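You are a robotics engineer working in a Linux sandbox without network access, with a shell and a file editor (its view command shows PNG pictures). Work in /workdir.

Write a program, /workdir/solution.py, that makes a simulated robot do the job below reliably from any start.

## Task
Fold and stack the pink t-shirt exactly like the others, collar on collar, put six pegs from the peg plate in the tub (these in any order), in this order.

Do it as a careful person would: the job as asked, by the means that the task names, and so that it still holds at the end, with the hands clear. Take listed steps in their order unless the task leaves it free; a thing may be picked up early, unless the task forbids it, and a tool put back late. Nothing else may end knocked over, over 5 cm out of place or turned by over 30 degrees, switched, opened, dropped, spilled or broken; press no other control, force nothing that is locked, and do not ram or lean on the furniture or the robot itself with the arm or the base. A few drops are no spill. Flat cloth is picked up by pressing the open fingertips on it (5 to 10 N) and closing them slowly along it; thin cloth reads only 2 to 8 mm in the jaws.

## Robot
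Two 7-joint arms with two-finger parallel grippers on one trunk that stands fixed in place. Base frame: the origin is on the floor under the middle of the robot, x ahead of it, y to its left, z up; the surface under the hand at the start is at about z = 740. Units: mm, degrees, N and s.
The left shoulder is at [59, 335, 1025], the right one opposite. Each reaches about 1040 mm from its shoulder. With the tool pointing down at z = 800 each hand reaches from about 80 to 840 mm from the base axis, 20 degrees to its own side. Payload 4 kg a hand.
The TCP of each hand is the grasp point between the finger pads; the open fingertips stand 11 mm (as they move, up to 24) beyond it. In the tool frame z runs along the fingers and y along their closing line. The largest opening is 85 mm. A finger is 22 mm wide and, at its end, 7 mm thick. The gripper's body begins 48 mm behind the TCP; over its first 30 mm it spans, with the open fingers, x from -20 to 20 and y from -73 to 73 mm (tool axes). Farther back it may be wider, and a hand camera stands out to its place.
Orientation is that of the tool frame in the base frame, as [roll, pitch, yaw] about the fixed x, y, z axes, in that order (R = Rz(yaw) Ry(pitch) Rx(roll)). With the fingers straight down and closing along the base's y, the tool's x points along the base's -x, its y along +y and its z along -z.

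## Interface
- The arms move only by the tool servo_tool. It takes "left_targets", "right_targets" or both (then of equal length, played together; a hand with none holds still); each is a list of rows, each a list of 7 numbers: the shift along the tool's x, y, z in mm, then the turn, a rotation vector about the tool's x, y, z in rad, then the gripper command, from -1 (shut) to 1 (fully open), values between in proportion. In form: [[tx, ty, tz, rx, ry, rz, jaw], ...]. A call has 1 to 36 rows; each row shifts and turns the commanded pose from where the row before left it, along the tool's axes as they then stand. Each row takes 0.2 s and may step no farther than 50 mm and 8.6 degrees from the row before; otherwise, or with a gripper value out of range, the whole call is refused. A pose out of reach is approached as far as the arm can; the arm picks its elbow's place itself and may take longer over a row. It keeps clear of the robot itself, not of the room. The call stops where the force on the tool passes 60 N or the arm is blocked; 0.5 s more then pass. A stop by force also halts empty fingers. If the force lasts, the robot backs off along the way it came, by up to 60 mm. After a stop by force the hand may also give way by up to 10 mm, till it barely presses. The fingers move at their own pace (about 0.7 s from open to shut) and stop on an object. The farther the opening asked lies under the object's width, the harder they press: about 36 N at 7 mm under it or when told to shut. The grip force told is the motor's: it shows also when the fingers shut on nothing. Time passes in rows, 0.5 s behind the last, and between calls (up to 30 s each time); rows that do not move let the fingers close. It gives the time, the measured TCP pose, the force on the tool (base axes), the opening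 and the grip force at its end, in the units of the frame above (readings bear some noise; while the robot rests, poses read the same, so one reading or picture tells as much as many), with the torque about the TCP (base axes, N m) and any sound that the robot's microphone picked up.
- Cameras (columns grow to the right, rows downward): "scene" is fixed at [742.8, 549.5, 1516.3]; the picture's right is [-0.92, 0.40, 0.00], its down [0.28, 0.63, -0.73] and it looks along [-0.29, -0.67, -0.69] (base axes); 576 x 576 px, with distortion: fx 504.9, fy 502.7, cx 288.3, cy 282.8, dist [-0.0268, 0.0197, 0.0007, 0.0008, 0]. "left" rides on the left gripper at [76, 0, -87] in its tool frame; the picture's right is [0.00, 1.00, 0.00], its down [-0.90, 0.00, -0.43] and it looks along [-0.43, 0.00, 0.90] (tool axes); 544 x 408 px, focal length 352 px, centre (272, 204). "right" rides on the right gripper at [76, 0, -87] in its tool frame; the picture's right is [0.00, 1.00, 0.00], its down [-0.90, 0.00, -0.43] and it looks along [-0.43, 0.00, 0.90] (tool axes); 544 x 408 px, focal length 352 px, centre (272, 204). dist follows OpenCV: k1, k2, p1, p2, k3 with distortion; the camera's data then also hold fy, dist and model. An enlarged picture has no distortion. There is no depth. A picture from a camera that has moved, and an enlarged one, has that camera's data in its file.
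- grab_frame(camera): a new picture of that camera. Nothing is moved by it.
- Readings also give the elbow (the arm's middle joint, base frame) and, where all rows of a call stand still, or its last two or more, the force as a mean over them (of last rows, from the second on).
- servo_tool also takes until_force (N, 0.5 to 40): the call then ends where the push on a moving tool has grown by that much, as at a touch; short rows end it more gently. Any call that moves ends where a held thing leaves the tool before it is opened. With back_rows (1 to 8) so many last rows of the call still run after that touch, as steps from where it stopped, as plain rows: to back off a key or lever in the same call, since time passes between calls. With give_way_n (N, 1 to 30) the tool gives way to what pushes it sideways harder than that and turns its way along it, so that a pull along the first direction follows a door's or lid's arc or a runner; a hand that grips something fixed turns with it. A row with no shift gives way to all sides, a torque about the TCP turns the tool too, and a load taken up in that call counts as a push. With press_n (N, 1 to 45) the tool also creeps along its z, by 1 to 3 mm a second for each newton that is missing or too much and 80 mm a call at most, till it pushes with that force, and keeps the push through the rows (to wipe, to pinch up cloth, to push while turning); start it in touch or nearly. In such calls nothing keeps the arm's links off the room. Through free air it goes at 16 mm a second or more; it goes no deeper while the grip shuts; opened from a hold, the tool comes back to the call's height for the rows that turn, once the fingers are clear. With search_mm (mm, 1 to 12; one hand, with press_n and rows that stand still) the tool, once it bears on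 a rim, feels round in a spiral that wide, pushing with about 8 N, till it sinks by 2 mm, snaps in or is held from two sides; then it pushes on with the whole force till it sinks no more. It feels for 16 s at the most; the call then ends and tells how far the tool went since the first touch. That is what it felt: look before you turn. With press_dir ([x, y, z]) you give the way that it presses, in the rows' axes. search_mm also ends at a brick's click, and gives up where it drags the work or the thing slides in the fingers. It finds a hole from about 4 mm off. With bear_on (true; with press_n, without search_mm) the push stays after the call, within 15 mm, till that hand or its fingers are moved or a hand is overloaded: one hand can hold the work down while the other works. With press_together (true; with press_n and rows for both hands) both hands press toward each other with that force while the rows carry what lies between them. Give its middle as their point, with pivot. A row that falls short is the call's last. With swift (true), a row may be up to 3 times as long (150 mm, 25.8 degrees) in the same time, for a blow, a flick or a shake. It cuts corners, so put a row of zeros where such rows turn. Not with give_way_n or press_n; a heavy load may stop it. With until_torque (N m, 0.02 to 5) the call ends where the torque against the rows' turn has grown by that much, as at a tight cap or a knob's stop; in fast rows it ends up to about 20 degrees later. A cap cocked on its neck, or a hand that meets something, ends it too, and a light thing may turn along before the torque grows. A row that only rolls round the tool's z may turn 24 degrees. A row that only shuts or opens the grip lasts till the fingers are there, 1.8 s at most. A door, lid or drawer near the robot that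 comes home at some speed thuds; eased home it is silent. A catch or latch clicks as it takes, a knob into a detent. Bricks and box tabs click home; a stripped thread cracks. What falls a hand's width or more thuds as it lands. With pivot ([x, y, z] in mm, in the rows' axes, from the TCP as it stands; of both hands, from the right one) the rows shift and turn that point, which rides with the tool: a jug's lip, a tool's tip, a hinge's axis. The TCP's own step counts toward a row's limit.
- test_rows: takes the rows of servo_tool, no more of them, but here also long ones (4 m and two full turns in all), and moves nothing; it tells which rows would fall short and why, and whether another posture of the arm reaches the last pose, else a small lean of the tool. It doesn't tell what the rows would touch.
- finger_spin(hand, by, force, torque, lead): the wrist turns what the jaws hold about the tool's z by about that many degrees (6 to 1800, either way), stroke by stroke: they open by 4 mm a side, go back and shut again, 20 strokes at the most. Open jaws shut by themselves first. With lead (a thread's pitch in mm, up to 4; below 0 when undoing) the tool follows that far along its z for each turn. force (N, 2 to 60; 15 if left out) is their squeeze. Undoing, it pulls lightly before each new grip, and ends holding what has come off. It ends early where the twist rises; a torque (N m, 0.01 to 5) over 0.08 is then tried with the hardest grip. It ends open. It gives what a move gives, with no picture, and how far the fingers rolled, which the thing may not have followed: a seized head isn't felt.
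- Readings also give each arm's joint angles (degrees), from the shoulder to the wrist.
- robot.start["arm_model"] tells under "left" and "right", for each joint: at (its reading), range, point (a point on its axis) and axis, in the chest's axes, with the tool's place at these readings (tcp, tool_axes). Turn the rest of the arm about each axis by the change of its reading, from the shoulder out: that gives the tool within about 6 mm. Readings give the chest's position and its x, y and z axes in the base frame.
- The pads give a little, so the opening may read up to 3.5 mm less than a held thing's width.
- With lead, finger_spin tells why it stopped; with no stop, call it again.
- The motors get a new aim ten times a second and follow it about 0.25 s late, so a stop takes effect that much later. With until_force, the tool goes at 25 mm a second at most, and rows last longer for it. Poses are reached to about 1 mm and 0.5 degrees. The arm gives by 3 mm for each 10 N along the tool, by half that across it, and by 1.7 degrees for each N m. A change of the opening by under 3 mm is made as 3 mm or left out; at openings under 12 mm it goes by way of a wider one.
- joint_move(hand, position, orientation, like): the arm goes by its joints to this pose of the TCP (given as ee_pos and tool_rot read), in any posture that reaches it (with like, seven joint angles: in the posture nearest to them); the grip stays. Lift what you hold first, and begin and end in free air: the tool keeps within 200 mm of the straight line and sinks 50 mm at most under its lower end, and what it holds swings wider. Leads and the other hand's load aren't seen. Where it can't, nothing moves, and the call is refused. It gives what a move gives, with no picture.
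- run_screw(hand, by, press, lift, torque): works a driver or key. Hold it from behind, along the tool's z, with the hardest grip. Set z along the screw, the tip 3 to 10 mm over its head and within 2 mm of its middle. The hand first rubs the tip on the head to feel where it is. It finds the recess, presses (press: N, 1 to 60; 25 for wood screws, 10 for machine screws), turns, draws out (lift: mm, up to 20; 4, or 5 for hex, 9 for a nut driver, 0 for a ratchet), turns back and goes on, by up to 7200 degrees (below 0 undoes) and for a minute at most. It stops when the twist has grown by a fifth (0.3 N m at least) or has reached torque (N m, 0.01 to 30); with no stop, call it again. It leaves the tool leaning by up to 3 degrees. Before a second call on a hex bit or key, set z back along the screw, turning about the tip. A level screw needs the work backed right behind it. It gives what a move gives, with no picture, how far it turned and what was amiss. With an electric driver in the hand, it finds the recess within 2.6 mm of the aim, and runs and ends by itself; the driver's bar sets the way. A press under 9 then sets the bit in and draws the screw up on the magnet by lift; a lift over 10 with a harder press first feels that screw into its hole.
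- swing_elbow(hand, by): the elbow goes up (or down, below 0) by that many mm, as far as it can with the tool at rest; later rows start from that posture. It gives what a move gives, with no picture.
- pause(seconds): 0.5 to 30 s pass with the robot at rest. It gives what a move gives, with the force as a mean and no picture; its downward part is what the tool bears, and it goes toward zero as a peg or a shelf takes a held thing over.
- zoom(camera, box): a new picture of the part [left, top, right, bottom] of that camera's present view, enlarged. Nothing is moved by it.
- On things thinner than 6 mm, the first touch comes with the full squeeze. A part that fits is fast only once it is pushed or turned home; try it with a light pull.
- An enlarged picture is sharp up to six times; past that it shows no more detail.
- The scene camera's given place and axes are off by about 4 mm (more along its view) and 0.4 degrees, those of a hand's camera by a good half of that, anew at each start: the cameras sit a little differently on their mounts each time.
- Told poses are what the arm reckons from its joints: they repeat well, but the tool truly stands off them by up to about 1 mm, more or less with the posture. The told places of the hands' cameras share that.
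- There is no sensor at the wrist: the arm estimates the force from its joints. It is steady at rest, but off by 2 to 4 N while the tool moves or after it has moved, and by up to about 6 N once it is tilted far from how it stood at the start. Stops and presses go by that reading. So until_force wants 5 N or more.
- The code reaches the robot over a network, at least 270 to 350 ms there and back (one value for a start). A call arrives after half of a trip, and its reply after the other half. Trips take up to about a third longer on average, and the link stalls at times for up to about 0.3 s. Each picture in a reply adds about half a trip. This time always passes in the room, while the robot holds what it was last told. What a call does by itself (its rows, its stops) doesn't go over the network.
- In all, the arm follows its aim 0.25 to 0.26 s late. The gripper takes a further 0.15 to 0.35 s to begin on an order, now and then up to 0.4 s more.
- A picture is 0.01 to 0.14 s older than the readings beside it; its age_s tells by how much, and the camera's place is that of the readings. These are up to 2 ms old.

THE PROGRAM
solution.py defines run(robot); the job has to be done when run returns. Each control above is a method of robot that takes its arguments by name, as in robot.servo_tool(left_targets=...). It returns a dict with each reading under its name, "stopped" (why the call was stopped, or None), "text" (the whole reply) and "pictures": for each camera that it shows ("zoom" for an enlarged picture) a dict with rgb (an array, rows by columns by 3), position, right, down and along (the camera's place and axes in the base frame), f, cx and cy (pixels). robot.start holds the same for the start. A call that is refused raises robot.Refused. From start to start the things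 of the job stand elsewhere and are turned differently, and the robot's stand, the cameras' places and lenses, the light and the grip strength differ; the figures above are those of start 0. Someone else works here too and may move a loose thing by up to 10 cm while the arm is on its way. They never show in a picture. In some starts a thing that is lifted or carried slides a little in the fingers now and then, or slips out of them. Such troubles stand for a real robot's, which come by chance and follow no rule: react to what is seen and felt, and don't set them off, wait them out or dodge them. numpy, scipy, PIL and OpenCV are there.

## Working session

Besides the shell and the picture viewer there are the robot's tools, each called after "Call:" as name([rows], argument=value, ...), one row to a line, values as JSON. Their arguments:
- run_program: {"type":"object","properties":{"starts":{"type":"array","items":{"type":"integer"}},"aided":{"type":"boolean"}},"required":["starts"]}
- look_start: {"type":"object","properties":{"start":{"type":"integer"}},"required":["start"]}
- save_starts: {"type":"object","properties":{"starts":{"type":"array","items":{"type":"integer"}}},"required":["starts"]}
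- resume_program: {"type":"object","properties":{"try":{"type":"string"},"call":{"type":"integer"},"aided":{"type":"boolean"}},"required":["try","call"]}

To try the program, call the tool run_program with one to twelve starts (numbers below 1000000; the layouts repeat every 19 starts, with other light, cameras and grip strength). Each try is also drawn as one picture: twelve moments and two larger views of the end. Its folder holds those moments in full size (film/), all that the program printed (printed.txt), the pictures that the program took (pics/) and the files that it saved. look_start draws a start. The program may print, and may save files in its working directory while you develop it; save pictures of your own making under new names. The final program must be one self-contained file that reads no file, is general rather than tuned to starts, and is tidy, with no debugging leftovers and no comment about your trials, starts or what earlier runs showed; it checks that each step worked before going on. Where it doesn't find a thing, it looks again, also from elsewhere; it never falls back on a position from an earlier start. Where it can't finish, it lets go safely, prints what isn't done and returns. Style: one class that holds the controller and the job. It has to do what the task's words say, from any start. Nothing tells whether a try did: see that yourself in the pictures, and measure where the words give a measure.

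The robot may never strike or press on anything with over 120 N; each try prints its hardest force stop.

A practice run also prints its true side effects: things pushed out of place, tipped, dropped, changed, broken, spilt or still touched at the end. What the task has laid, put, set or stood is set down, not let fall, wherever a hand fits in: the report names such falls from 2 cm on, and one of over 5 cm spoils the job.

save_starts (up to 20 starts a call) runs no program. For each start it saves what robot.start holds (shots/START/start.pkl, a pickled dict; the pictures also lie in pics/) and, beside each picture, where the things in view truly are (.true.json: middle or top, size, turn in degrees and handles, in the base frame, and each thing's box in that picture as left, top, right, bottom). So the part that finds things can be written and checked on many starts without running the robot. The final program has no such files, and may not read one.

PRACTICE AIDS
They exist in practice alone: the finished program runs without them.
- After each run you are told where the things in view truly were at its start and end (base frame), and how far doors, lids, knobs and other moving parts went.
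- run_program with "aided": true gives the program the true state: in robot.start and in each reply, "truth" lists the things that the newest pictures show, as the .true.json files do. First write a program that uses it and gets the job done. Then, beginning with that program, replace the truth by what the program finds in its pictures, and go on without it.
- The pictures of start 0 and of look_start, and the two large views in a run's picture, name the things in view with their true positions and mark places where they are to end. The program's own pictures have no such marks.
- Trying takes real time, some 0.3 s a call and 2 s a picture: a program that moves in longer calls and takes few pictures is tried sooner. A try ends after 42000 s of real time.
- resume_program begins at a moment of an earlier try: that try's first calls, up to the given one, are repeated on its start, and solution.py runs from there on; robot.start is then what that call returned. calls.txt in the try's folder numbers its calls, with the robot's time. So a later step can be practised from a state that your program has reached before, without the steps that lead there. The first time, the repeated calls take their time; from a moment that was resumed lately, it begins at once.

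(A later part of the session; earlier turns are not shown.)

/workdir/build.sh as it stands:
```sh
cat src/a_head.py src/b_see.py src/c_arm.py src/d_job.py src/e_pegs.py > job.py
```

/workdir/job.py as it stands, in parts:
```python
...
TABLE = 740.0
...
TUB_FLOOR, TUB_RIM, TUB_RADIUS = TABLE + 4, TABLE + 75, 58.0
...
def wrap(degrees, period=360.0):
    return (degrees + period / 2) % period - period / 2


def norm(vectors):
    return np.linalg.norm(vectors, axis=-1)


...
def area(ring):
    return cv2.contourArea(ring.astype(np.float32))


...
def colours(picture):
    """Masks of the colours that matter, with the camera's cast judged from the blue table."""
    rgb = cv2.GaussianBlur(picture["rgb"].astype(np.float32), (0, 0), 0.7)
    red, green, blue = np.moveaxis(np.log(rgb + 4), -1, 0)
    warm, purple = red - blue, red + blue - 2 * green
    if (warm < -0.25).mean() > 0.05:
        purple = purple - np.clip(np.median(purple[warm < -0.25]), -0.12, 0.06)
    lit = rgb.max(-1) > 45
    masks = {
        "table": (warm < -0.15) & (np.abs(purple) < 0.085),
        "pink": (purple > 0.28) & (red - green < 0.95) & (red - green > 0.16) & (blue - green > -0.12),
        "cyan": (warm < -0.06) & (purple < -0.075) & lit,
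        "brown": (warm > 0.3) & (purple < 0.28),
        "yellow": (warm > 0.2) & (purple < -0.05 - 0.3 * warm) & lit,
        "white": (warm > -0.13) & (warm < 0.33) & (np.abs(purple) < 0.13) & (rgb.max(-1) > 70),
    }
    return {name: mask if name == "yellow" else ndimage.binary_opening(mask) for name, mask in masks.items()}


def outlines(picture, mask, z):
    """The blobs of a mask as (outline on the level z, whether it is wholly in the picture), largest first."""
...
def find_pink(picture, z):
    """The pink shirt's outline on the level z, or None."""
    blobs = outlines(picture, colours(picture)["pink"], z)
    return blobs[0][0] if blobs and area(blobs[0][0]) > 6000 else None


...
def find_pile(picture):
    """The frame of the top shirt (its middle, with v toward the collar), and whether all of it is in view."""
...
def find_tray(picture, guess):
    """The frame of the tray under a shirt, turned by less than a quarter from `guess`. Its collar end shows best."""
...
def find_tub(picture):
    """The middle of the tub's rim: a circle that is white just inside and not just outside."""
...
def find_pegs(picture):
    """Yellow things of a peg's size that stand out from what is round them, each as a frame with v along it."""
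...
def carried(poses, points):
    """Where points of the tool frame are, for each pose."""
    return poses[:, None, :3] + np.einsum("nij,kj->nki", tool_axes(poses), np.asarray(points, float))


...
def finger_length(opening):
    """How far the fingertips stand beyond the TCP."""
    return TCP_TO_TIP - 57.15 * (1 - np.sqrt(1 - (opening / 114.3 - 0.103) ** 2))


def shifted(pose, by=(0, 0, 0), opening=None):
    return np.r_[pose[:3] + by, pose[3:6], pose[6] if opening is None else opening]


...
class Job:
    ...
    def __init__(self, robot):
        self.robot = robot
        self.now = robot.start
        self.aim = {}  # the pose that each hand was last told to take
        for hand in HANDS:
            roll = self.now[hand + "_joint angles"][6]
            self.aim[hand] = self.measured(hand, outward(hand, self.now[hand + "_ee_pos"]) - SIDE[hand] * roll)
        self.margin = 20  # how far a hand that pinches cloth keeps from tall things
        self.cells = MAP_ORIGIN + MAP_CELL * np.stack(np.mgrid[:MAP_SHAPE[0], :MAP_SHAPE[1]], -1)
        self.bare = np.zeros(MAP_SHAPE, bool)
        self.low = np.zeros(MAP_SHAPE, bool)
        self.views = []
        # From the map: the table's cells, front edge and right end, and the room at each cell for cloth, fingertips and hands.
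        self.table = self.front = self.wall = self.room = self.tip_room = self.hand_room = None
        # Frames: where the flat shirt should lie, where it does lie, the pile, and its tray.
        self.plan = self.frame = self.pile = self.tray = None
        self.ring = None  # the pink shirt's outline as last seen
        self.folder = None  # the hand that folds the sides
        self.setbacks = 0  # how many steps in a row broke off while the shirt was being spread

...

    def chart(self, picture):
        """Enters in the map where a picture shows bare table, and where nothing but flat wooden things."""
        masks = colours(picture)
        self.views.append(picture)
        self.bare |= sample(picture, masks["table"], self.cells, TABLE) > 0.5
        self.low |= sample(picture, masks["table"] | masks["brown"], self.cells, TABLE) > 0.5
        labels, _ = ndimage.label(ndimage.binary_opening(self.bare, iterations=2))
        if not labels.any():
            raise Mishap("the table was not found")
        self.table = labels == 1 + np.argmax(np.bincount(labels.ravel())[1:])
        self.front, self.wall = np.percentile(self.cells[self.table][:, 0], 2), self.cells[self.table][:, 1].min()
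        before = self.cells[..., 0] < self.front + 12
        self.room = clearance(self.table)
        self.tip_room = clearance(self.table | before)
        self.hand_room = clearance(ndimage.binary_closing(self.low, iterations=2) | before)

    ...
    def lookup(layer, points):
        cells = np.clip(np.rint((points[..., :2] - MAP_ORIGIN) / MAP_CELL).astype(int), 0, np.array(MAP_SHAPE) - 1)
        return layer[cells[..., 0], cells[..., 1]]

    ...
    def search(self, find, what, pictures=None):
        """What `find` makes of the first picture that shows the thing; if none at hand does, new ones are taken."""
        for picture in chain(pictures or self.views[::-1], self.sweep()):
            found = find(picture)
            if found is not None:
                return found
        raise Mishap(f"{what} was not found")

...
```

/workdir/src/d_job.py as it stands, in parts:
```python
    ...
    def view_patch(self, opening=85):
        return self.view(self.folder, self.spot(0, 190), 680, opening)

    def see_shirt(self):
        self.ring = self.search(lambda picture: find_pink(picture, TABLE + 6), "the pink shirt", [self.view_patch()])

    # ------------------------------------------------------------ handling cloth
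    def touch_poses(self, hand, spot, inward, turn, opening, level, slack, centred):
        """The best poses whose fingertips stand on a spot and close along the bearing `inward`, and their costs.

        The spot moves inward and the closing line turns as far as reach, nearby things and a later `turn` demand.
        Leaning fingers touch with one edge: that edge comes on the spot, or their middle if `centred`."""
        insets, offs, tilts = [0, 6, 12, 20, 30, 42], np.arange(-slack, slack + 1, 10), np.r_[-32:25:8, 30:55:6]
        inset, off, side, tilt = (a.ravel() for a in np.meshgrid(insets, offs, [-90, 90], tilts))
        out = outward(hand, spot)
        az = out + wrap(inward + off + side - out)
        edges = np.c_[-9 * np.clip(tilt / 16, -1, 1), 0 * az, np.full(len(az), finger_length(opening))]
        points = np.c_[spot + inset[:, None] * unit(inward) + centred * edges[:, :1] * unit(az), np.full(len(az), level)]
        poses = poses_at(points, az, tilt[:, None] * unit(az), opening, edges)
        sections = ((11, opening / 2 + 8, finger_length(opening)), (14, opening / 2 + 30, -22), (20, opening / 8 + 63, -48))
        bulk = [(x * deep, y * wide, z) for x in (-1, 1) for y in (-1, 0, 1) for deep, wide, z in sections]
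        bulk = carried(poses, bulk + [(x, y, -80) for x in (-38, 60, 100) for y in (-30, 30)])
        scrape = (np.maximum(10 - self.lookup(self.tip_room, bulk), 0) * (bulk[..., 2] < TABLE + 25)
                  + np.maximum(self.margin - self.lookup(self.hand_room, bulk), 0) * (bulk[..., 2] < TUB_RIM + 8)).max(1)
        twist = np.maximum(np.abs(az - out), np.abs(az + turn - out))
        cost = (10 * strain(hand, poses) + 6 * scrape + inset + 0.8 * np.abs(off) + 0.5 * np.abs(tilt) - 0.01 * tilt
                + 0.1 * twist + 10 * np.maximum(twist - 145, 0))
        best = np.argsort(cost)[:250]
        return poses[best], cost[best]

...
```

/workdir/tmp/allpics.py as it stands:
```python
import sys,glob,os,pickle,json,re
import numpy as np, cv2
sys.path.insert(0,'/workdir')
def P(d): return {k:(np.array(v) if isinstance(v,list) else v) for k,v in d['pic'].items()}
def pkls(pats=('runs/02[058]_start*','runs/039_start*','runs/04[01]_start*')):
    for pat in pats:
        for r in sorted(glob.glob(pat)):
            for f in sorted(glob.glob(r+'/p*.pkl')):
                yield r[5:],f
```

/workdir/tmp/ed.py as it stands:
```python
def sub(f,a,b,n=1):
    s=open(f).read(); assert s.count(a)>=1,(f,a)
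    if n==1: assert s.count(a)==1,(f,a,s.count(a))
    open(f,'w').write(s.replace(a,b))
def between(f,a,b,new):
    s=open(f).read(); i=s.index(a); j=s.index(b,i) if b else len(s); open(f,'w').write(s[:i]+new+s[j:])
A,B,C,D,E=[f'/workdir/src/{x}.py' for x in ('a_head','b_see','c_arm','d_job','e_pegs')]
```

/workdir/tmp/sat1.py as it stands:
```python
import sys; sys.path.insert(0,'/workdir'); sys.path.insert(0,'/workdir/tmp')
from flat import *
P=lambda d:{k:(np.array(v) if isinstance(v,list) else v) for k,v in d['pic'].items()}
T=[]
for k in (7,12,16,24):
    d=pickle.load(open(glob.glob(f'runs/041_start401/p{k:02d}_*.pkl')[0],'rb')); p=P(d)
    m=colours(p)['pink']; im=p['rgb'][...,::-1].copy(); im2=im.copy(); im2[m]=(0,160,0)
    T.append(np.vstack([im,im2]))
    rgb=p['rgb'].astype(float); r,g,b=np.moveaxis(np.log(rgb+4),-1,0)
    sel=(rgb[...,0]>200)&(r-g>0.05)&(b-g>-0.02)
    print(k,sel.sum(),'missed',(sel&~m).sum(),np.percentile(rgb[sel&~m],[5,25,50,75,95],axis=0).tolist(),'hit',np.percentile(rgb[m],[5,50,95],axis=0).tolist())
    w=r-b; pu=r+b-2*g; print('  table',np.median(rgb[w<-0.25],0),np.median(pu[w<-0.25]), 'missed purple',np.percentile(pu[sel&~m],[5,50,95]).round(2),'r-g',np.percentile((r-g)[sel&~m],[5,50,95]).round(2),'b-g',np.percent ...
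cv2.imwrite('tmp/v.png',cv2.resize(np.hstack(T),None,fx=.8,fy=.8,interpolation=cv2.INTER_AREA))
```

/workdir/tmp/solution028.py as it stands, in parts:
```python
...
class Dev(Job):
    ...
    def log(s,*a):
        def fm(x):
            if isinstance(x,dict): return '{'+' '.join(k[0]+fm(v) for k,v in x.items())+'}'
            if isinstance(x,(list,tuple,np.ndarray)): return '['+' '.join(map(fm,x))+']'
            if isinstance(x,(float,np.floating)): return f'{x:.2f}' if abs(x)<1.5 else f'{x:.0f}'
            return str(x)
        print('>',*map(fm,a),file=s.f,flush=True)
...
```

```bash
cd /workdir && cp job.py tmp/job_v4a.py && python3 - <<'EOF'
import sys; sys.path.insert(0,'tmp')
from ed import *
sub(B,'''    lit = rgb.max(-1) > 45
''','''    lit = rgb.max(-1) > 45
    pale = np.clip((np.log(259) - green) / 0.42, 0.3, 1)  # in glare the red is cut off, and pink looks that much paler
''')
sub(B,'''(purple > 0.28) & (red - green < 0.95) & (red - green > 0.16) & (blue - green > -0.12)''','''(purple > 0.28 * pale) & (red - green < 0.95) & (red - green > 0.16 * pale) & (blue - green > -0.12)''')
EOF
sh build.sh; python3 tmp/sat1.py >/dev/null
cat > tmp/sat3.py <<'EOF'
# every detector on recorded pictures, as they are (old code) against new code at other exposures
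import sys; sys.path.insert(0,'/workdir/tmp')
from allpics import *
import job as J, job_v4a as O
from job import *
from itertools import groupby
def gain(p,g): return dict(p,rgb=np.clip(p['rgb']*g,0,255).round().astype(np.uint8))
def haus(a,b):
    if a is None or b is None: return 0 if a is b else 999
    return max(cKDTree(a).query(b)[0].max(),cKDTree(b).query(a)[0].max())
def dif(a,b):
    if a is None or b is None: return 0 if a is b else 999
    d=a-b; return norm(d[:2])+(abs(wrap(d[2])) if len(d)>2 else 0)
BR,DK=float(os.environ.get('BR',205)),float(os.environ.get('DK',72))
for r,fs in groupby(pkls(sys.argv[1:]),key=lambda x:x[0]):
    D=[(f,pickle.load(open(f,'rb'))) for _,f in fs]
    tg={}
    for f,d in D:
        p=P(d)
        if any(s in d['stage'] for s in('see_shirt','fold_','lay_anew')): tg.setdefault(0,[]).append(np.median(p['rgb'][...,1][colours(p)['table']]))
    if not tg: continue
    g=np.max(tg[0]); gs=[1,BR/g,DK/np.min(tg[0])]; res={}
    for f,d in D:
        p=P(d); st=d['stage']; Q=[gain(p,x) for x in gs]; n=os.path.basename(f)[:3]
        def rec(k,vals): res.setdefault(k,[]).append((n,vals))
        if 'do_pegs' in st:
            t=O.find_tub(p); pg=O.find_pegs(p)
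            if t is not None: rec('tub',[dif(t,find_tub(q)) for q in Q])
            if pg: rec('pegs',[abs(len(find_pegs(q))-len(pg))*10 for q in Q])
        elif 'see_pile' in st:
            fr,wh=O.find_pile(p)
            if wh:
                rec('pile',[dif(fr,find_pile(q)[0]) for q in Q]); t=O.find_tray(p,fr); rec('tray',[dif(t,find_tray(q,fr)) for q in Q])
        elif 'see_shirt' in st or 'see_stack' in st or 'draw_out' in st:
            a=O.find_pink(p,TABLE+6); rec('pink',[haus(a,find_pink(q,TABLE+6)) for q in Q])
    print(r,'g %d'%g,' '.join(f"{k}:"+'/'.join('%.0f%s'%(max(v[i] for _,v in vs),'' if max(v[i] for _,v in vs)<9 else '('+max(vs,key=lambda x:x[1][i])[0]+')') for i in range(3)) for k,vs in res.items()),flush=True)
EOF
python3 -c "
import pickle,glob
for f in sorted(glob.glob('runs/025_start266/p*.pkl')): print(pickle.load(open(f,'rb'))['stage'],end=' | ')"
(timeout 560 python3 tmp/sat3.py 'runs/025_start*' > tmp/s3a.txt 2>&1 &) ; timeout 560 python3 tmp/sat3.py 'runs/020_start*' > tmp/s3b.txt 2>&1; cat tmp/s3a.txt tmp/s3b.txt
```

```text
['survey'] | ['survey'] | ['survey', 'see_pile', 'search', 'sweep'] | ['survey', 'see_pile'] | ['survey', 'see_pile'] | ['survey'] | ['survey'] | ['draw_out_heap'] | ['draw_out_heap'] | ['see_shirt'] | ['see_shirt'] | ['see_shirt'] | ['fold_hem_corner', 'carry_over', 'track', 'see_shirt'] | ['fold_sleeve', 'carry_over', 'track', 'see_shirt'] | ['fold_hem_corner', 'carry_over', 'track', 'see_shirt'] | ['fold_sleeve', 'carry_over', 'track', 'see_shirt'] | ['stack', 'see_pile'] | ['stack', 'see_packet', 'see_shirt'] | ['stack', 'move_tray', 'see_pile'] | ['stack', 'see_packet', 'see_shirt'] | ['stack', 'see_stack'] | ['stack', 'move_tray', 'see_stack'] | ['do_pegs', 'see_tub'] | ['do_pegs', 'see_pegs'] | ['do_pegs',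 'take_peg'] | ['do_pegs', 'put_peg'] | ['do_pegs', 'take_peg'] | ['do_pegs', 'put_peg'] | ['do_pegs', 'take_peg'] | ['do_pegs', 'put_peg'] | ['do_pegs', 'take_peg'] | ['do_pegs', 'put_peg'] | ['do_pegs', 'take_peg'] | ['do_pegs', 'put_peg'] | ['do_pegs', 'take_peg'] | ['do_pegs', 'put_peg'] | ['do_pegs', 'see_pegs'] | [] | 025_start266 g 120 pile:0/3/3 tray:0/1/0 pink:0/60(p09)/2 tub:0/2/0 pegs:0/0/0
025_start268 g 121 pile:0/2/1 tray:0/1/0 pink:0/119(p09)/2 tub:0/2/1 pegs:0/10(p21)/30(p24)
025_start272 g 150 pile:0/1/1 tray:0/0/0 pink:1/28(p11)/1 tub:0/1/1 pegs:0/30(p33)/0
025_start276 g 123 pile:0/2/3 tray:0/1/1 pink:0/26(p11)/1 tub:0/1/1 pegs:0/20(p21)/10(p26)
025_start277 g 114 pile:0/4/4 tray:0/1/1 pink:0/34(p13)/1 tub:0/1/1 pegs:0/20(p30)/0
025_start281 g 113 pile:0/2/1 tray:0/0/0 pink:0/110(p07)/1 tub:0/2/1 pegs:0/10(p22)/10(p22)
025_start289 g 129 pile:0/1/1 tray:0/1/0 pink:0/19(p06)/1 tub:0/0/0 pegs:0/20(p21)/10(p22)
025_start291 g 128 pile:0/1/3 tray:0/1/0 pink:1/36(p23)/1 tub:0/2/1 pegs:0/30(p28)/20(p32)
025_start293 g 124 pile:0/61(p14)/0 tray:0/1/2 pink:0/146(p10)/1 tub:0/999(p31)/0 pegs:0/20(p24)/10(p25)
025_start296 g 125 pile:0/3/4 tray:0/0/0 pink:0/11(p12)/1 tub:0/1/1 pegs:0/0/0
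025_start297 g 100 pile:0/999(p15)/1 tray:0/1/1 pink:0/111(p08)/2 tub:0/999(p32)/1 pegs:0/20(p19)/0
020_start228 g 116 pile:0/3/2 tray:0/1/0 pink:0/160(p11)/2 tub:0/1/1 pegs:0/0/10(p27)
020_start229 g 114 pile:0/1/1 tray:0/1/0 pink:0/102(p08)/2 tub:0/999(p23)/1 pegs:0/10(p21)/0
020_start230 g 149 pile:0/3/1 tray:0/1/0 pink:2/59(p18)/2 tub:0/1/1 pegs:0/0/20(p27)
020_start232 g 137 pile:0/1/1 tray:0/0/0 pink:0/30(p10)/2 tub:0/1/3 pegs:0/0/20(p24)
020_start233 g 135 pile:0/1/1 tray:0/0/0 pink:1/75(p16)/2 tub:0/1/1 pegs:0/0/10(p22)
020_start234 g 129 pile:0/3/2 tray:0/0/0 pink:0/23(p16)/1 tub:0/2/1 pegs:0/10(p27)/0
020_start235 g 137 pile:0/2/2 tray:0/1/0 pink:1/52(p06)/2 tub:0/1/2 pegs:0/10(p26)/10(p24)
020_start238 g 119 pile:0/8/4 tray:0/2/0 pink:0/82(p18)/1 tub:0/999(p32)/1 pegs:0/30(p21)/10(p22)
020_start239 g 132 pile:0/2/2 tray:0/0/0 pink:0/52(p14)/1 tub:0/1/1 pegs:0/0/0
020_start243 g 137 pile:0/2/1 tray:0/0/0 pink:2/76(p09)/1 tub:0/999(p35)/1 pegs:0/10(p21)/10(p21)
020_start253 g 127 pile:0/2/1 tray:0/1/0 pink:1/42(p12)/2 tub:0/1/0 pegs:0/20(p28)/20(p32)
020_start258 g 127 pile:0/4/3 tray:0/1/1 pink:1/88(p08)/2 tub:0/1/1 pegs:0/30(p26)/10(p26)
```

View /workdir/tmp/v.png

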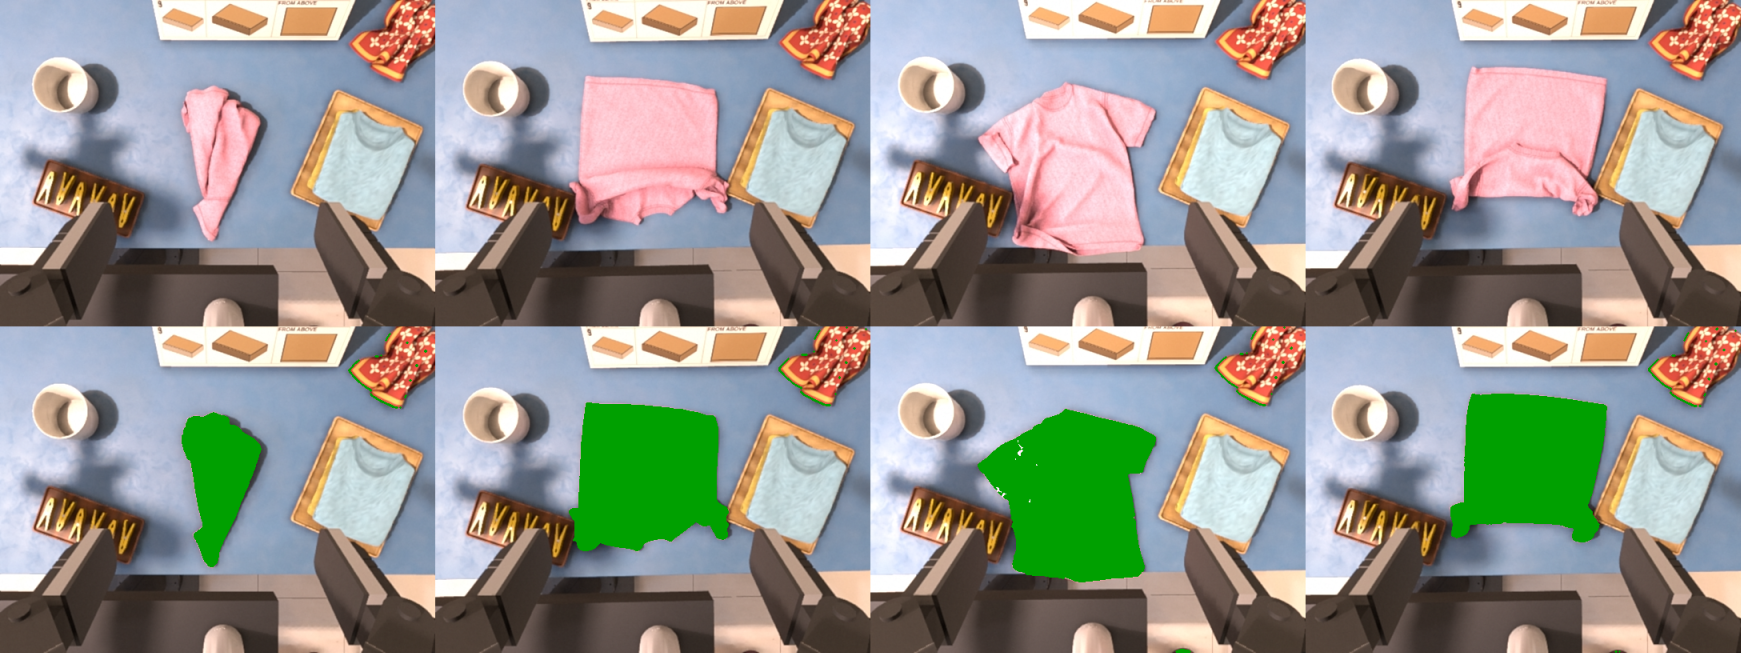

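```bash
cd /workdir && cat > tmp/sat4.py <<'EOF'
import sys; sys.path.insert(0,'/workdir/tmp')
from allpics import *
from job import *
def gain(p,g): return dict(p,rgb=np.clip(p['rgb']*g,0,255).round().astype(np.uint8))
T=[]
for a in sys.argv[1:]:
    r,k,g,name=a.split(':'); p=gain(P(pickle.load(open(glob.glob(f'runs/{r}/p{int(k):02d}_*.pkl')[0],'rb'))),float(g))
    m=colours(p)[name]; im=p['rgb'][...,::-1].copy(); im2=im.copy(); im2[m]=(0,160,0); cv2.putText(im,a,(2,16),0,.6,(255,0,0),2); T.append(np.vstack([im,im2]))
cv2.imwrite('tmp/v.png',cv2.resize(np.hstack(T),None,fx=.7,fy=.7,interpolation=cv2.INTER_AREA))
EOF
python3 tmp/sat4.py 020_start228:11:1.76:pink 025_start293:10:1.65:pink 025_start297:15:2.05:cyan 025_start293:31:1.65:white 025_start272:33:1.37:yellow
```

```text
(no output)
```

View /workdir/tmp/v.png

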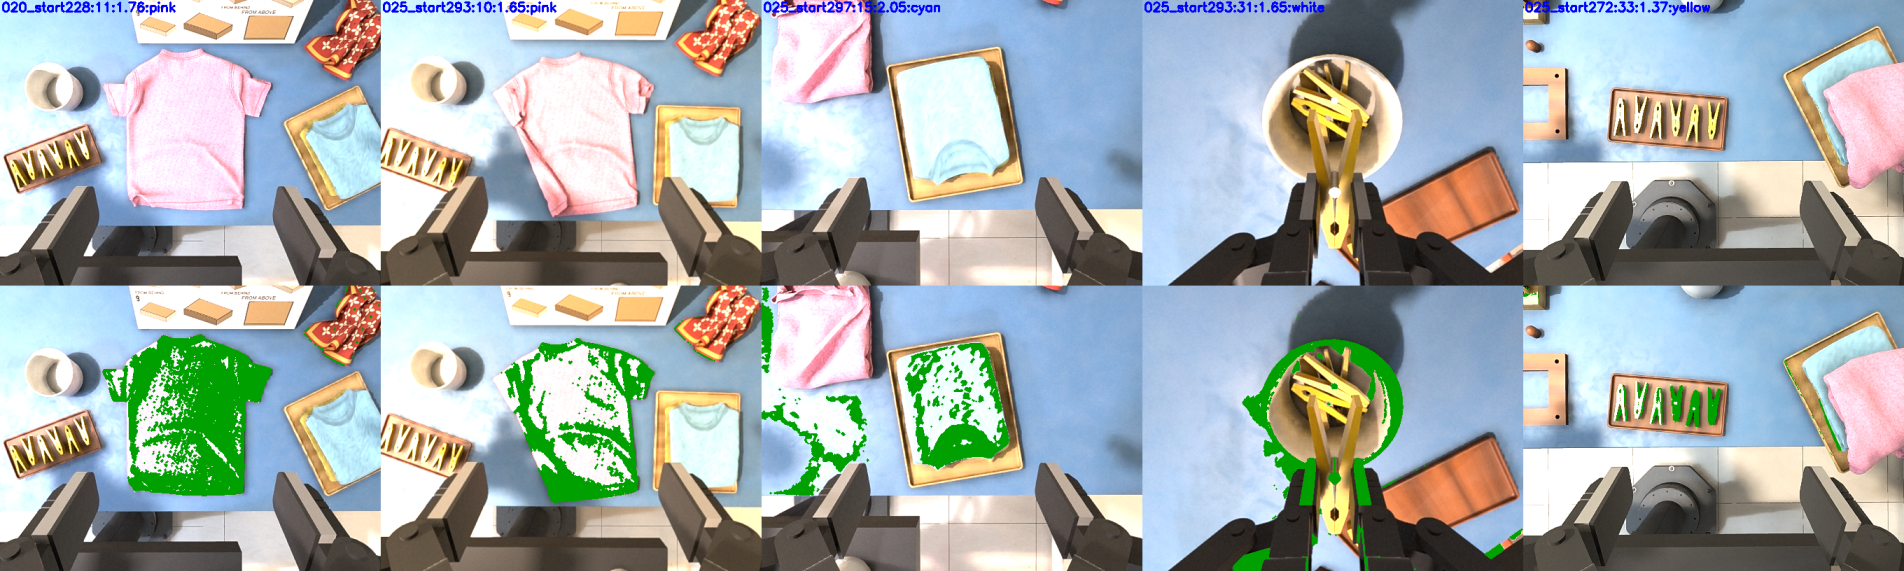

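```bash
cd /workdir && cat > tmp/sat5.py <<'EOF'
import sys; sys.path.insert(0,'/workdir/tmp')
from allpics import *
from job import *
from itertools import groupby
def gain(p,g): return dict(p,rgb=np.clip(p['rgb']*g,0,255).round().astype(np.uint8))
def haus(a,b):
    if a is None or b is None: return 0 if a is b else 999
    return max(cKDTree(a).query(b)[0].max(),cKDTree(b).query(a)[0].max())
def pinks(p):
    rgb = cv2.GaussianBlur(p["rgb"].astype(np.float32), (0, 0), 0.7)
    red, green, blue = np.moveaxis(np.log(rgb + 4), -1, 0)
    warm, purple = red - blue, red + blue - 2 * green; cast=0
    if (warm < -0.25).mean() > 0.05: cast=np.clip(np.median(purple[warm < -0.25]), -0.12, 0.06)
    out=[]
    for fl,fade in ((1,0),(0.3,0),(0.2,0),(0.12,0),(0.12,1),(0.07,1)):
        pale=np.clip((np.log(259) - green) / 0.42, fl, 1); pu=purple-cast*(pale if fade else 1)
        m=ndimage.binary_opening((pu > 0.28 * pale) & (red - green < 0.95) & (red - green > 0.16 * pale) & (blue - green > -0.12))
        b=outlines(p,m,TABLE+6); out.append(b[0][0] if b and area(b[0][0])>6000 else None)
    return out,cast
R={1:[],175:[],190:[]}; C=[]
for r,fs in groupby(pkls(sys.argv[1:]),key=lambda x:x[0]):
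    D=[(f,pickle.load(open(f,'rb'))) for _,f in fs]
    D=[(f,P(d)) for f,d in D if any(s in d['stage'] for s in('see_shirt','draw_out_heap','see_stack'))][:12]
    if not D: continue
    g=np.max([np.median(p['rgb'][...,1][colours(p)['table']]) for f,p in D])
    for f,p in D:
        o,c=pinks(p); C.append(c); ref=o[1]
        R[1].append([haus(ref,x) for x in o])
        if max(R[1][-1][1:])>8: print(f,np.round(R[1][-1]))
        if g<160:
          for b in (175,190): R[b].append([haus(ref,x) for x in pinks(gain(p,b/g))[0]])
for k,v in R.items(): v=np.array(v); print(k,len(v),'>10mm',(v>10).mean(0).round(3),'>25mm',(v>25).mean(0).round(3))
print('cast',np.percentile(C,[0,5,50,95,100]).round(3))
EOF
(timeout 570 python3 tmp/sat5.py 'runs/025_start*' 'runs/039_start*' > tmp/s3a.txt 2>&1 &) ; timeout 570 python3 tmp/sat5.py 'runs/020_start*' 'runs/041_start*' > tmp/s3b.txt 2>&1; sleep 20; cat tmp/s3a.txt tmp/s3b.txt
```

```text
runs/039_start401/p06_see_shirt.pkl [98.  0.  8.  8.  8.  8.]
runs/039_start429/p07_draw_out_heap.pkl [77.  0. 14. 14. 14. 14.]
1 252 >10mm [0.067 0.    0.004 0.004 0.004 0.004] >25mm [0.048 0.    0.    0.    0.    0.   ]
175 219 >10mm [0.324 0.023 0.018 0.009 0.009 0.005] >25mm [0.178 0.005 0.005 0.005 0.005 0.   ]
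190 219 >10mm [0.735 0.16  0.119 0.096 0.096 0.073] >25mm [0.521 0.087 0.05  0.032 0.027 0.023]
cast [-0.096 -0.07  -0.037  0.007  0.024]
runs/041_start401/p06_see_shirt.pkl [87.  0.  8.  8.  8.  8.]
runs/041_start401/p16_lay_anew.pkl [196.   0.  10.  10.  11.  11.]
1 279 >10mm [0.075 0.    0.004 0.004 0.004 0.004] >25mm [0.065 0.    0.    0.    0.    0.   ]
175 231 >10mm [0.355 0.017 0.004 0.004 0.004 0.   ] >25mm [0.182 0.004 0.    0.    0.    0.   ]
190 231 >10mm [0.723 0.169 0.108 0.065 0.061 0.052] >25mm [0.532 0.061 0.035 0.022 0.022 0.022]
cast [-0.09  -0.077 -0.051  0.012  0.042]
```

```bash
cd /workdir && python3 - <<'EOF'
import sys; sys.path.insert(0,'tmp')
from ed import *
sub(B,'/ 0.42, 0.3, 1)','/ 0.42, 0.12, 1)')
s=open('tmp/sat3.py').read()
s=s.replace("            if pg: rec('pegs',[abs(len(find_pegs(q))-len(pg))*10 for q in Q])\n",
"""            tub=t if t is not None else globals().get('tub',np.zeros(2))
            L=lambda pg:[x for x in pg if norm(x[:2]-tub)>70]
            if 'put_peg' not in st and L(pg): rec('pegs',[(len(L(pg))-len(L(find_pegs(q))))*10 for q in Q])
""").replace("elif 'see_shirt' in st or 'see_stack' in st or 'draw_out' in st:","elif 0:")
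open('tmp/sat3.py','w').write(s)
EOF
sh build.sh; export BR=185 DK=80; (timeout 560 python3 tmp/sat3.py 'runs/025_start*' 'runs/041_start*' > tmp/s3a.txt 2>&1 &) ; timeout 560 python3 tmp/sat3.py 'runs/020_start*' 'runs/028_start*' > tmp/s3b.txt 2>&1; sleep 5; cat tmp/s3a.txt tmp/s3b.txt
```

```text
025_start266 g 120 pile:0/1/3 tray:0/0/0 tub:0/0/0 pegs:0/0/0
025_start268 g 121 pile:0/1/1 tray:0/0/0 tub:0/2/1 pegs:0/10(p25)/0
025_start272 g 150 pile:0/1/1 tray:0/1/0 tub:0/0/1 pegs:0/20(p33)/0
025_start276 g 123 pile:0/1/1 tray:0/0/1 tub:0/1/2 pegs:0/20(p23)/0
025_start277 g 114 pile:0/1/4 tray:0/1/1 tub:0/1/0 pegs:0/10(p30)/0
025_start281 g 113 pile:0/1/2 tray:0/0/0 tub:0/1/1 pegs:0/0/0
025_start289 g 129 pile:0/1/1 tray:0/1/0 tub:0/1/0 pegs:0/10(p21)/0
025_start291 g 128 pile:0/0/1 tray:0/1/1 tub:0/1/1 pegs:0/20(p28)/0
025_start293 g 124 pile:0/0/0 tray:0/1/1 tub:0/999(p33)/0 pegs:0/10(p22)/0
025_start296 g 125 pile:0/3/3 tray:0/0/0 tub:0/1/1 pegs:0/0/0
025_start297 g 100 pile:0/2/0 tray:0/1/0 tub:0/2/1 pegs:0/0/0
025_start302 g 125 pile:0/2/1 tray:0/1/0 tub:0/0/2 pegs:0/0/0
041_start401 g 176 pile:0/0/0 tray:0/0/0
041_start402 g 133 pile:0/0/0 tray:0/0/0
041_start406 g 131 pile:0/2/3 tray:0/0/0
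041_start407 g 147 pile:0/2/3 tray:0/0/0
041_start408 g 94 pile:0/4/1 tray:0/1/0
041_start409 g 125 pile:0/2/2 tray:0/0/0
041_start411 g 127 pile:0/3/1 tray:0/1/0
041_start412 g 141 pile:0/2/1 tray:0/1/0
041_start413 g 109 pile:0/1/0 tray:0/0/0
041_start414 g 131 pile:0/1/1 tray:0/0/0
041_start429 g 191 pile:0/2/2 tray:0/0/1
041_start448 g 157 pile:0/0/2 tray:0/1/0
020_start228 g 116 pile:0/3/1 tray:0/1/0 tub:0/1/1 pegs:0/0/0
020_start229 g 114 pile:0/0/0 tray:0/1/0 tub:0/999(p31)/1 pegs:0/0/0
020_start230 g 149 pile:0/2/1 tray:0/1/1 tub:0/0/1 pegs:0/0/0
020_start232 g 137 pile:0/0/0 tray:0/0/0 tub:0/0/2 pegs:0/0/0
020_start233 g 135 pile:0/1/1 tray:0/0/0 tub:0/1/1 pegs:0/0/0
020_start234 g 129 pile:0/2/2 tray:0/0/0 tub:0/0/0 pegs:0/10(p27)/0
020_start235 g 137 pile:0/2/2 tray:0/0/0 tub:0/0/1 pegs:0/0/0
020_start238 g 119 pile:0/353(p02)/1 tray:0/1/0 tub:0/1/1 pegs:0/20(p21)/0
020_start239 g 132 pile:0/1/2 tray:0/0/0 tub:0/1/1 pegs:0/0/0
020_start243 g 137 pile:0/2/1 tray:0/0/0 tub:0/999(p35)/1 pegs:0/0/0
020_start253 g 127 pile:0/0/1 tray:0/0/1 tub:0/1/0 pegs:0/20(p28)/0
020_start258 g 127 pile:0/2/1 tray:0/1/1 tub:0/1/0 pegs:0/30(p26)/10(p26)
028_start305 g 124 pile:0/2/1 tray:0/0/0 tub:0/1/1 pegs:0/0/0
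028_start307 g 128 pile:0/1/5 tray:0/0/0 tub:0/2/1 pegs:0/0/0
028_start309 g 144 pile:0/3/2 tray:0/0/1 tub:0/1/1 pegs:0/0/0
028_start310 g 138 pile:0/1/2 tray:0/1/0 tub:0/0/1 pegs:0/20(p26)/0
028_start311 g 140 pile:0/2/1 tray:0/0/0 tub:0/1/0 pegs:0/0/0
028_start313 g 139 pile:0/0/1 tray:0/1/0 tub:0/1/1 pegs:0/0/0
028_start315 g 141 pile:0/1/1 tray:0/1/1 tub:0/1/1 pegs:0/20(p26)/0
028_start316 g 123 pile:0/2/1 tray:0/0/0 tub:0/0/1 pegs:0/0/0
028_start321 g 143 pile:0/3/2 tray:0/1/1 tub:0/0/1 pegs:0/10(p24)/0
028_start322 g 150 pile:0/1/2 tray:0/0/0 tub:0/1/2 pegs:0/20(p27)/0
028_start329 g 123 pile:0/1/2 tray:0/1/0 tub:0/0/1 pegs:0/20(p27)/0
028_start334 g 148 pile:0/4/3 tray:0/0/0 tub:0/1/1 pegs:0/0/0
```

```bash
cd /workdir && python3 tmp/sat4.py 020_start258:26:1.46:yellow 025_start276:23:1.5:yellow 028_start310:26:1.34:yellow 028_start322:27:1.23:yellow 028_start329:27:1.5:yellow; grep -n "pale" src/b_see.py src/a_head.py
```

```text
src/b_see.py:28:    pale = np.clip((np.log(259) - green) / 0.42, 0.12, 1)  # in glare the red is cut off, and pink looks that much paler
src/b_see.py:31:        "pink": (purple > 0.28 * pale) & (red - green < 0.95) & (red - green > 0.16 * pale) & (blue - green > -0.12),
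```

View /workdir/tmp/v.png

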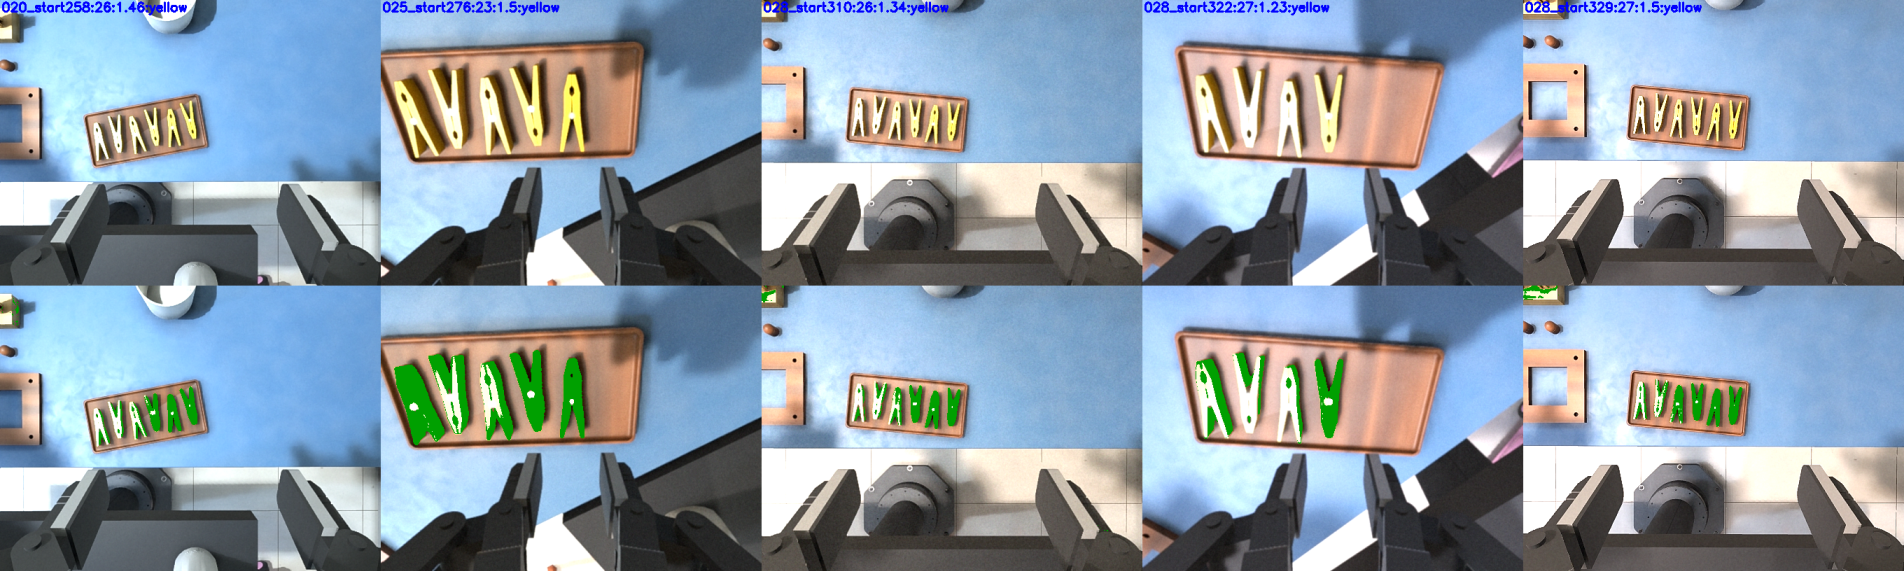

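```bash
cd /workdir && cat tmp/replay.py; cat fake.py | head -70; grep -n "174\|stop" runs/041_start406/log.txt | head; python3 - <<'EOF'
import sys; sys.path.insert(0,'tmp')
from ed import *
sub(C,'''        self.ring = None  # the pink shirt's outline as last seen
''','''        self.ring = None  # the pink shirt's outline as last seen
        self.tub = np.full(2, np.inf)  # the middle of the tub's rim as last seen
''')
sub(C,'''    def chart(self, picture):
        """Enters in the map where a picture shows bare table, and where nothing but flat wooden things."""
        masks = colours(picture)
        self.views.append(picture)
''','''    def mind_tub(self, picture):
        """The tub's shaded wall has the table's colour, so the map alone would let a hand come too near it."""
        seen = find_tub(picture)
        if seen is not None:
            self.tub = seen

    def chart(self, picture):
        """Enters in the map where a picture shows bare table, and where nothing but flat wooden things."""
        masks = colours(picture)
        self.views.append(picture)
        self.mind_tub(picture)
''')
sub(D,'''        self.ring = self.search(lambda picture: find_pink(picture, TABLE + 6), "the pink shirt", [self.view_patch()])
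''','''        patch = self.view_patch()
        self.mind_tub(patch)
        self.ring = self.search(lambda picture: find_pink(picture, TABLE + 6), "the pink shirt", [patch])
''')
between(D,'        sections = ((11, opening / 2 + 8','        twist = np.maximum(np.abs(az - out)','''        bulk = carried(poses, hand_bulk(opening))
        room = np.minimum(self.lookup(self.hand_room, bulk), norm(bulk[..., :2] - self.tub) - TUB_RADIUS + 4)
        scrape = (np.maximum(10 - self.lookup(self.tip_room, bulk), 0) * (bulk[..., 2] < TABLE + 25)
                  + np.maximum(self.margin - room, 0) * (bulk[..., 2] < TUB_RIM + 8)).max(1)
''')
sub(C,'''def shifted(pose,''','''def hand_bulk(opening):
    """Points of the tool frame on the outside of the fingers, the gripper's body and the camera."""
    knuckles, body = opening / 2 + 30, opening / 8 + 63
    sections = ((11, opening / 2 + 8, finger_length(opening)), (14, knuckles, -22), (17, (knuckles + body) / 2, -35),
                (20, body, -48), (20, body, -64))
    gripper = [(x * deep, y * wide, z) for x in (-1, 1) for y in np.linspace(-1, 1, 5) for deep, wide, z in sections]
    return gripper + [(x, y, -80) for x in (-38, 60, 100) for y in (-30, 0, 30)]


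def shifted(pose,''')
EOF
sh build.sh
```

```text
# offline replay of a run's recorded pictures through job.py (moves are only book-kept)
import sys,glob,os,pickle; sys.path.insert(0,'/workdir')
import numpy as np
from vis import loadpic
import job as J
from job import *
class Stop(Exception): pass
class R:
    Refused=KeyError
    def __init__(s,r):
        s.start=pickle.load(open('/workdir/shots/0/start.pkl','rb'))
        s.fs=[f for f in sorted(glob.glob(r+'/pics/*.json')) if 'scene' not in f and '/000_' not in f and 'true' not in f]; s.k=0
    def grab_frame(s,camera):
        if s.k>=len(s.fs): raise Stop
        p=loadpic(s.fs[s.k][:-5]); s.k+=1
        return {'pictures':{camera:{k:(np.array(v) if isinstance(v,list) else v) for k,v in p.items()}}}
class Rep(Job):
    def __init__(s,r):
        s.L=[]; Job.__init__(s,R(r)); s.now=dict(s.now)
        for h in HANDS: s.now[h+'_opening']=4.; s.now[h+'_contact_force']=[0,0,0]
    def log(s,*a): s.L.append(a)
    def move(s,routes,step=48.,resumes=8,**o):
        s.last=routes
        for h,r in routes.items():
            g=r[-1] if isinstance(r,list) else r; s.aim[h]=np.array(g[0] if isinstance(g,tuple) else g)
        return True
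    def swing(s,h,p): s.aim[h][:6]=p[:6]
    def straighten(s,h): pass
def runs(names,only=()):
    for run in names.split(','):
        for r in sorted(glob.glob(f'/workdir/runs/{run}_start*'),key=lambda r:int(r.split('start')[1])):
            s=r.split('start')[1]
            if not only or s in only: yield s,r
# dry run against canned pictures of a survey run: catches exceptions, shows plans and routes
import sys,os,pickle,glob,numpy as np,cv2
sys.path.insert(0,'/workdir')
from scipy.spatial.transform import Rotation as Ro
from job import *
from dev import OFF
class Fake:
    class Refused(Exception): pass
    def __init__(s,start):
        s.start=pickle.load(open(f'/workdir/shots/{start%19}/start.pkl','rb')); s.st={k:v for k,v in s.start.items() if k!='pictures'}; s.st['stopped']=None; s.off=np.array(OFF[start%19]); s.k=0
        r=glob.glob(f'/workdir/runs/0[01][09]_start{start%19}')[0]; s.P={os.path.basename(f)[1:-4]:pickle.load(open(f,'rb'))['pic'] for f in glob.glob(r+'/p*.pkl')}
        s.cloth=[pickle.load(open(f,'rb'))['pic'] for f in sorted(glob.glob('/workdir/runs/008_start19/p0[0-6]*.pkl'))+['/workdir/runs/008_start171/p06f.pkl']*9]
    def servo_tool(s,**k):
        for h in HANDS:
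            rows=k.get(h+'_targets')
            if not rows: continue
            assert len(rows)<=36
            R=Ro.from_euler('xyz',s.st[h+'_tool_rot'],degrees=True); p=np.array(s.st[h+'_ee_pos'],float); m=3 if k.get('swift') else 1; n=len(rows)
            for r in rows:
                assert np.isfinite(r).all() and np.linalg.norm(r[:3])<=50*m and np.degrees(np.linalg.norm(r[3:6]))<=8.6*m,r
                p=p+R.apply(r[:3]); R=R*Ro.from_rotvec(r[3:6]); z=R.apply([0,0,1]); d=norm(p-310*z-SHOULDER[h])
                if not 250<d<730: s.bad=max(getattr(s,'bad',0),abs(d-490)-240); print('  STRAIN',h,p.round(),round(d),__import__("solution").stage())
            s.st[h+'_ee_pos']=list(p); s.st[h+'_tool_rot']=list(R.as_euler('xyz',degrees=True)); s.st[h+'_opening']=max(8,42.5*(r[6]+1))
        s.st['time_s']+=.2*n+.8; return dict(s.st)
    def joint_move(s,hand,position,orientation,like):
        s.st[hand+'_ee_pos']=position; s.st[hand+'_tool_rot']=orientation; s.st[hand+'_joint angles']=like; s.st['time_s']+=7; return dict(s.st)
    def zoom(s,camera,box): return dict(s.st,pictures={'zoom':s.P['02s']})
    def pause(s,seconds): return dict(s.st)
    def grab_frame(s,camera):
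        import solution; st=solution.stage(); d=sys._getframe(1).f_locals['s'].d
        if 'see_shirt' in st or st==['stack']:
            p=dict(s.cloth[s.k]); s.k+=1; p['position']=np.array(p['position'])+np.r_[d.plan[:2]-[720,-335],0]
        elif 'see_pile' in st: p=s.P['04pile'] if 'sweep' not in st else s.P['03s']
        elif st[0]=='draw_out_heap': p=s.P['00s' if s.off[1]>=100 else '01s']
        elif st[0]=='survey': p=s.P[('00s' if camera=='left' else '01s') if d.plan is None else '05patch']
        else: p=s.P['06pegs']
        return dict(s.st,pictures={camera:p})
if __name__=='__main__':
    import solution
    for st in map(int,sys.argv[1:]):
        os.makedirs(f'/tmp/fake_start{st}',exist_ok=True); os.chdir(f'/tmp/fake_start{st}'); os.system('rm -f *'); f=Fake(st); solution.run(f); print(st,round(f.st['time_s']))
71: 58 1294 t170.4 se fold.fold_slee.pinch |r 547 170 768 F -1 2 1 o0.0 J 54 16 -12 -37 stopped in row 8 (right hand): the force on the tool passed its limit at 174 N (the readings are fro
88: 60 1323 t174.9 se see_shirt.alone      |l 432 457 1217 F -1 -1 -1 o30.1 J -22 3 -8 25 |r 547 171 919 F 0 1 1 o30.1 J 53 16 -10 -38 
```

```bash
cd /workdir && sed -n 64,90p runs/041_start406/log.txt | cut -c1-420; cat tmp/map406.py; grep -n "^5[5-9]\|^6[0-1]" runs/041_start406/calls.txt | cut -c1-300
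```

```text
 54 1278 t159.8 jo fold.fold_hem_.carry_ove.track.see_shirt.alone.straighte.swing |r 408 -44 1308 F -2 0 -1 o85.0 J 70 26 13 -41 
 55 PIC p10_fold 
> track [-3 0.71 0.44]
> edges [167 235 197 112 87]
> touch {r[5 8 0.72]} 16
 56 1282 t164.4 se fold.fold_slee.pinch |r 546 184 848 F -1 0 -1 o40.9 J 54 16 -9 -39 
 57 1284 t168.0 se fold.fold_slee.pinch |r 547 185 791 F -2 -3 6 o40.9 J 55 17 -11 -38 
 58 1294 t170.4 se fold.fold_slee.pinch |r 547 170 768 F -1 2 1 o0.0 J 54 16 -12 -37 stopped in row 8 (right hand): the force on the tool passed its limit at 174 N (the readings are fro
RELEASE )
                       ~~~~~~~~~~~~~~~~^^^^^^^^^^^^^^^^^^^^^
  File "/workdir/job.py", line 909, in fold_sleeve
    self.pinch({self.folder: (place(self.frame, tip + (-13 * side, 4)), heading(self.frame, (-side, 0.1)), 0)}, slack=60)
    ~~~~~~~~~~^^^^^^^^^^^^^^^^^^^^^^^^^^^^^^^^^^^^^^^^^^^^^^^^^^^^^^^^^^^^^^^^^^^^^^^^^^^^^^^^^^^^^^^^^^^^^^^^^^^^^^^^^^^
  File "/workdir/job.py", line 686, in pinch
    self.move(routes)
    ~~~~~~~~~^^^^^^^^
  File "solution.py", line 32, in move
    return Dev.move(s,routes,step,resumes,**o)
           ~~~~~~~~^^^^^^^^^^^^^^^^^^^^^^^^^^^
  File "/workdir/job.py", line 474, in move
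    raise Mishap("the arm met something")
job.Mishap: the arm met something

 59 1322 t172.9 se fold.release.let_go  |l 432 456 1217 F -1 -1 -2 o30.1 J -22 3 -8 25 |r 546 170 830 F -1 1 0 o30.1 J 54 16 -11 -37 
 60 1323 t174.9 se see_shirt.alone      |l 432 457 1217 F -1 -1 -1 o30.1 J -22 3 -8 25 |r 547 171 919 F 0 1 1 o30.1 J 53 16 -10 -38 
 61 1325 t177.7 se see_shirt.alone      |l 432 456 1153 F -1 -1 -1 o85.0 J -22 3 -8 27 |r 407 -42 1307 F 1 0 -1 o85.0 J 68 22 14 -42 
 62 PIC p11_see_shirt 
import sys; sys.path.insert(0,'/workdir'); sys.path.insert(0,'/workdir/tmp')
from flat import *
r=sys.argv[1]; tub=np.array(list(map(float,sys.argv[2].split(','))))
P=lambda d:{k:(np.array(v) if isinstance(v,list) else v) for k,v in d['pic'].items()}
j=Rep('runs/'+r); T=[]
fr=np.r_[tub,180.]
g=place(fr,np.stack(np.meshgrid(np.linspace(200,-200,300),np.linspace(-200,200,300)),-1))
def mark(im,t):
    cv2.circle(im,(150,150),int(58*.75),(0,0,255),1); cv2.putText(im,t,(2,14),0,.5,(0,255,255),1); return im
for f in sorted(glob.glob(f'runs/{r}/p*survey.pkl')):
    p=P(pickle.load(open(f,'rb'))); j.chart(p); m=colours(p)
    im=np.dstack([sample(p,p['rgb'][...,c],g,TABLE) for c in (2,1,0)]).astype(np.uint8).copy()
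    k=(np.dstack([sample(p,m['table'],g,TABLE),sample(p,m['white'],g,TABLE),sample(p,m['brown'],g,TABLE)])*255).astype(np.uint8).copy()
    h=np.dstack([np.clip(128+2*j.lookup(j.hand_room,g),0,255)*(j.lookup(j.hand_room,g)>0)]*3).astype(np.uint8).copy()
    T.append(np.vstack([mark(im,os.path.basename(f)),mark(k,'masks'),mark(h,'hand room')])); print(f,find_tub(p))
cv2.imwrite('tmp/v.png',np.hstack(T))
55:55 160.2 s grab_frame
56:56 164.4 s servo_tool
57:57 168.0 s servo_tool
58:58 170.4 s servo_tool
59:59 172.9 s servo_tool
60:60 174.9 s servo_tool
61:61 177.7 s servo_tool
```

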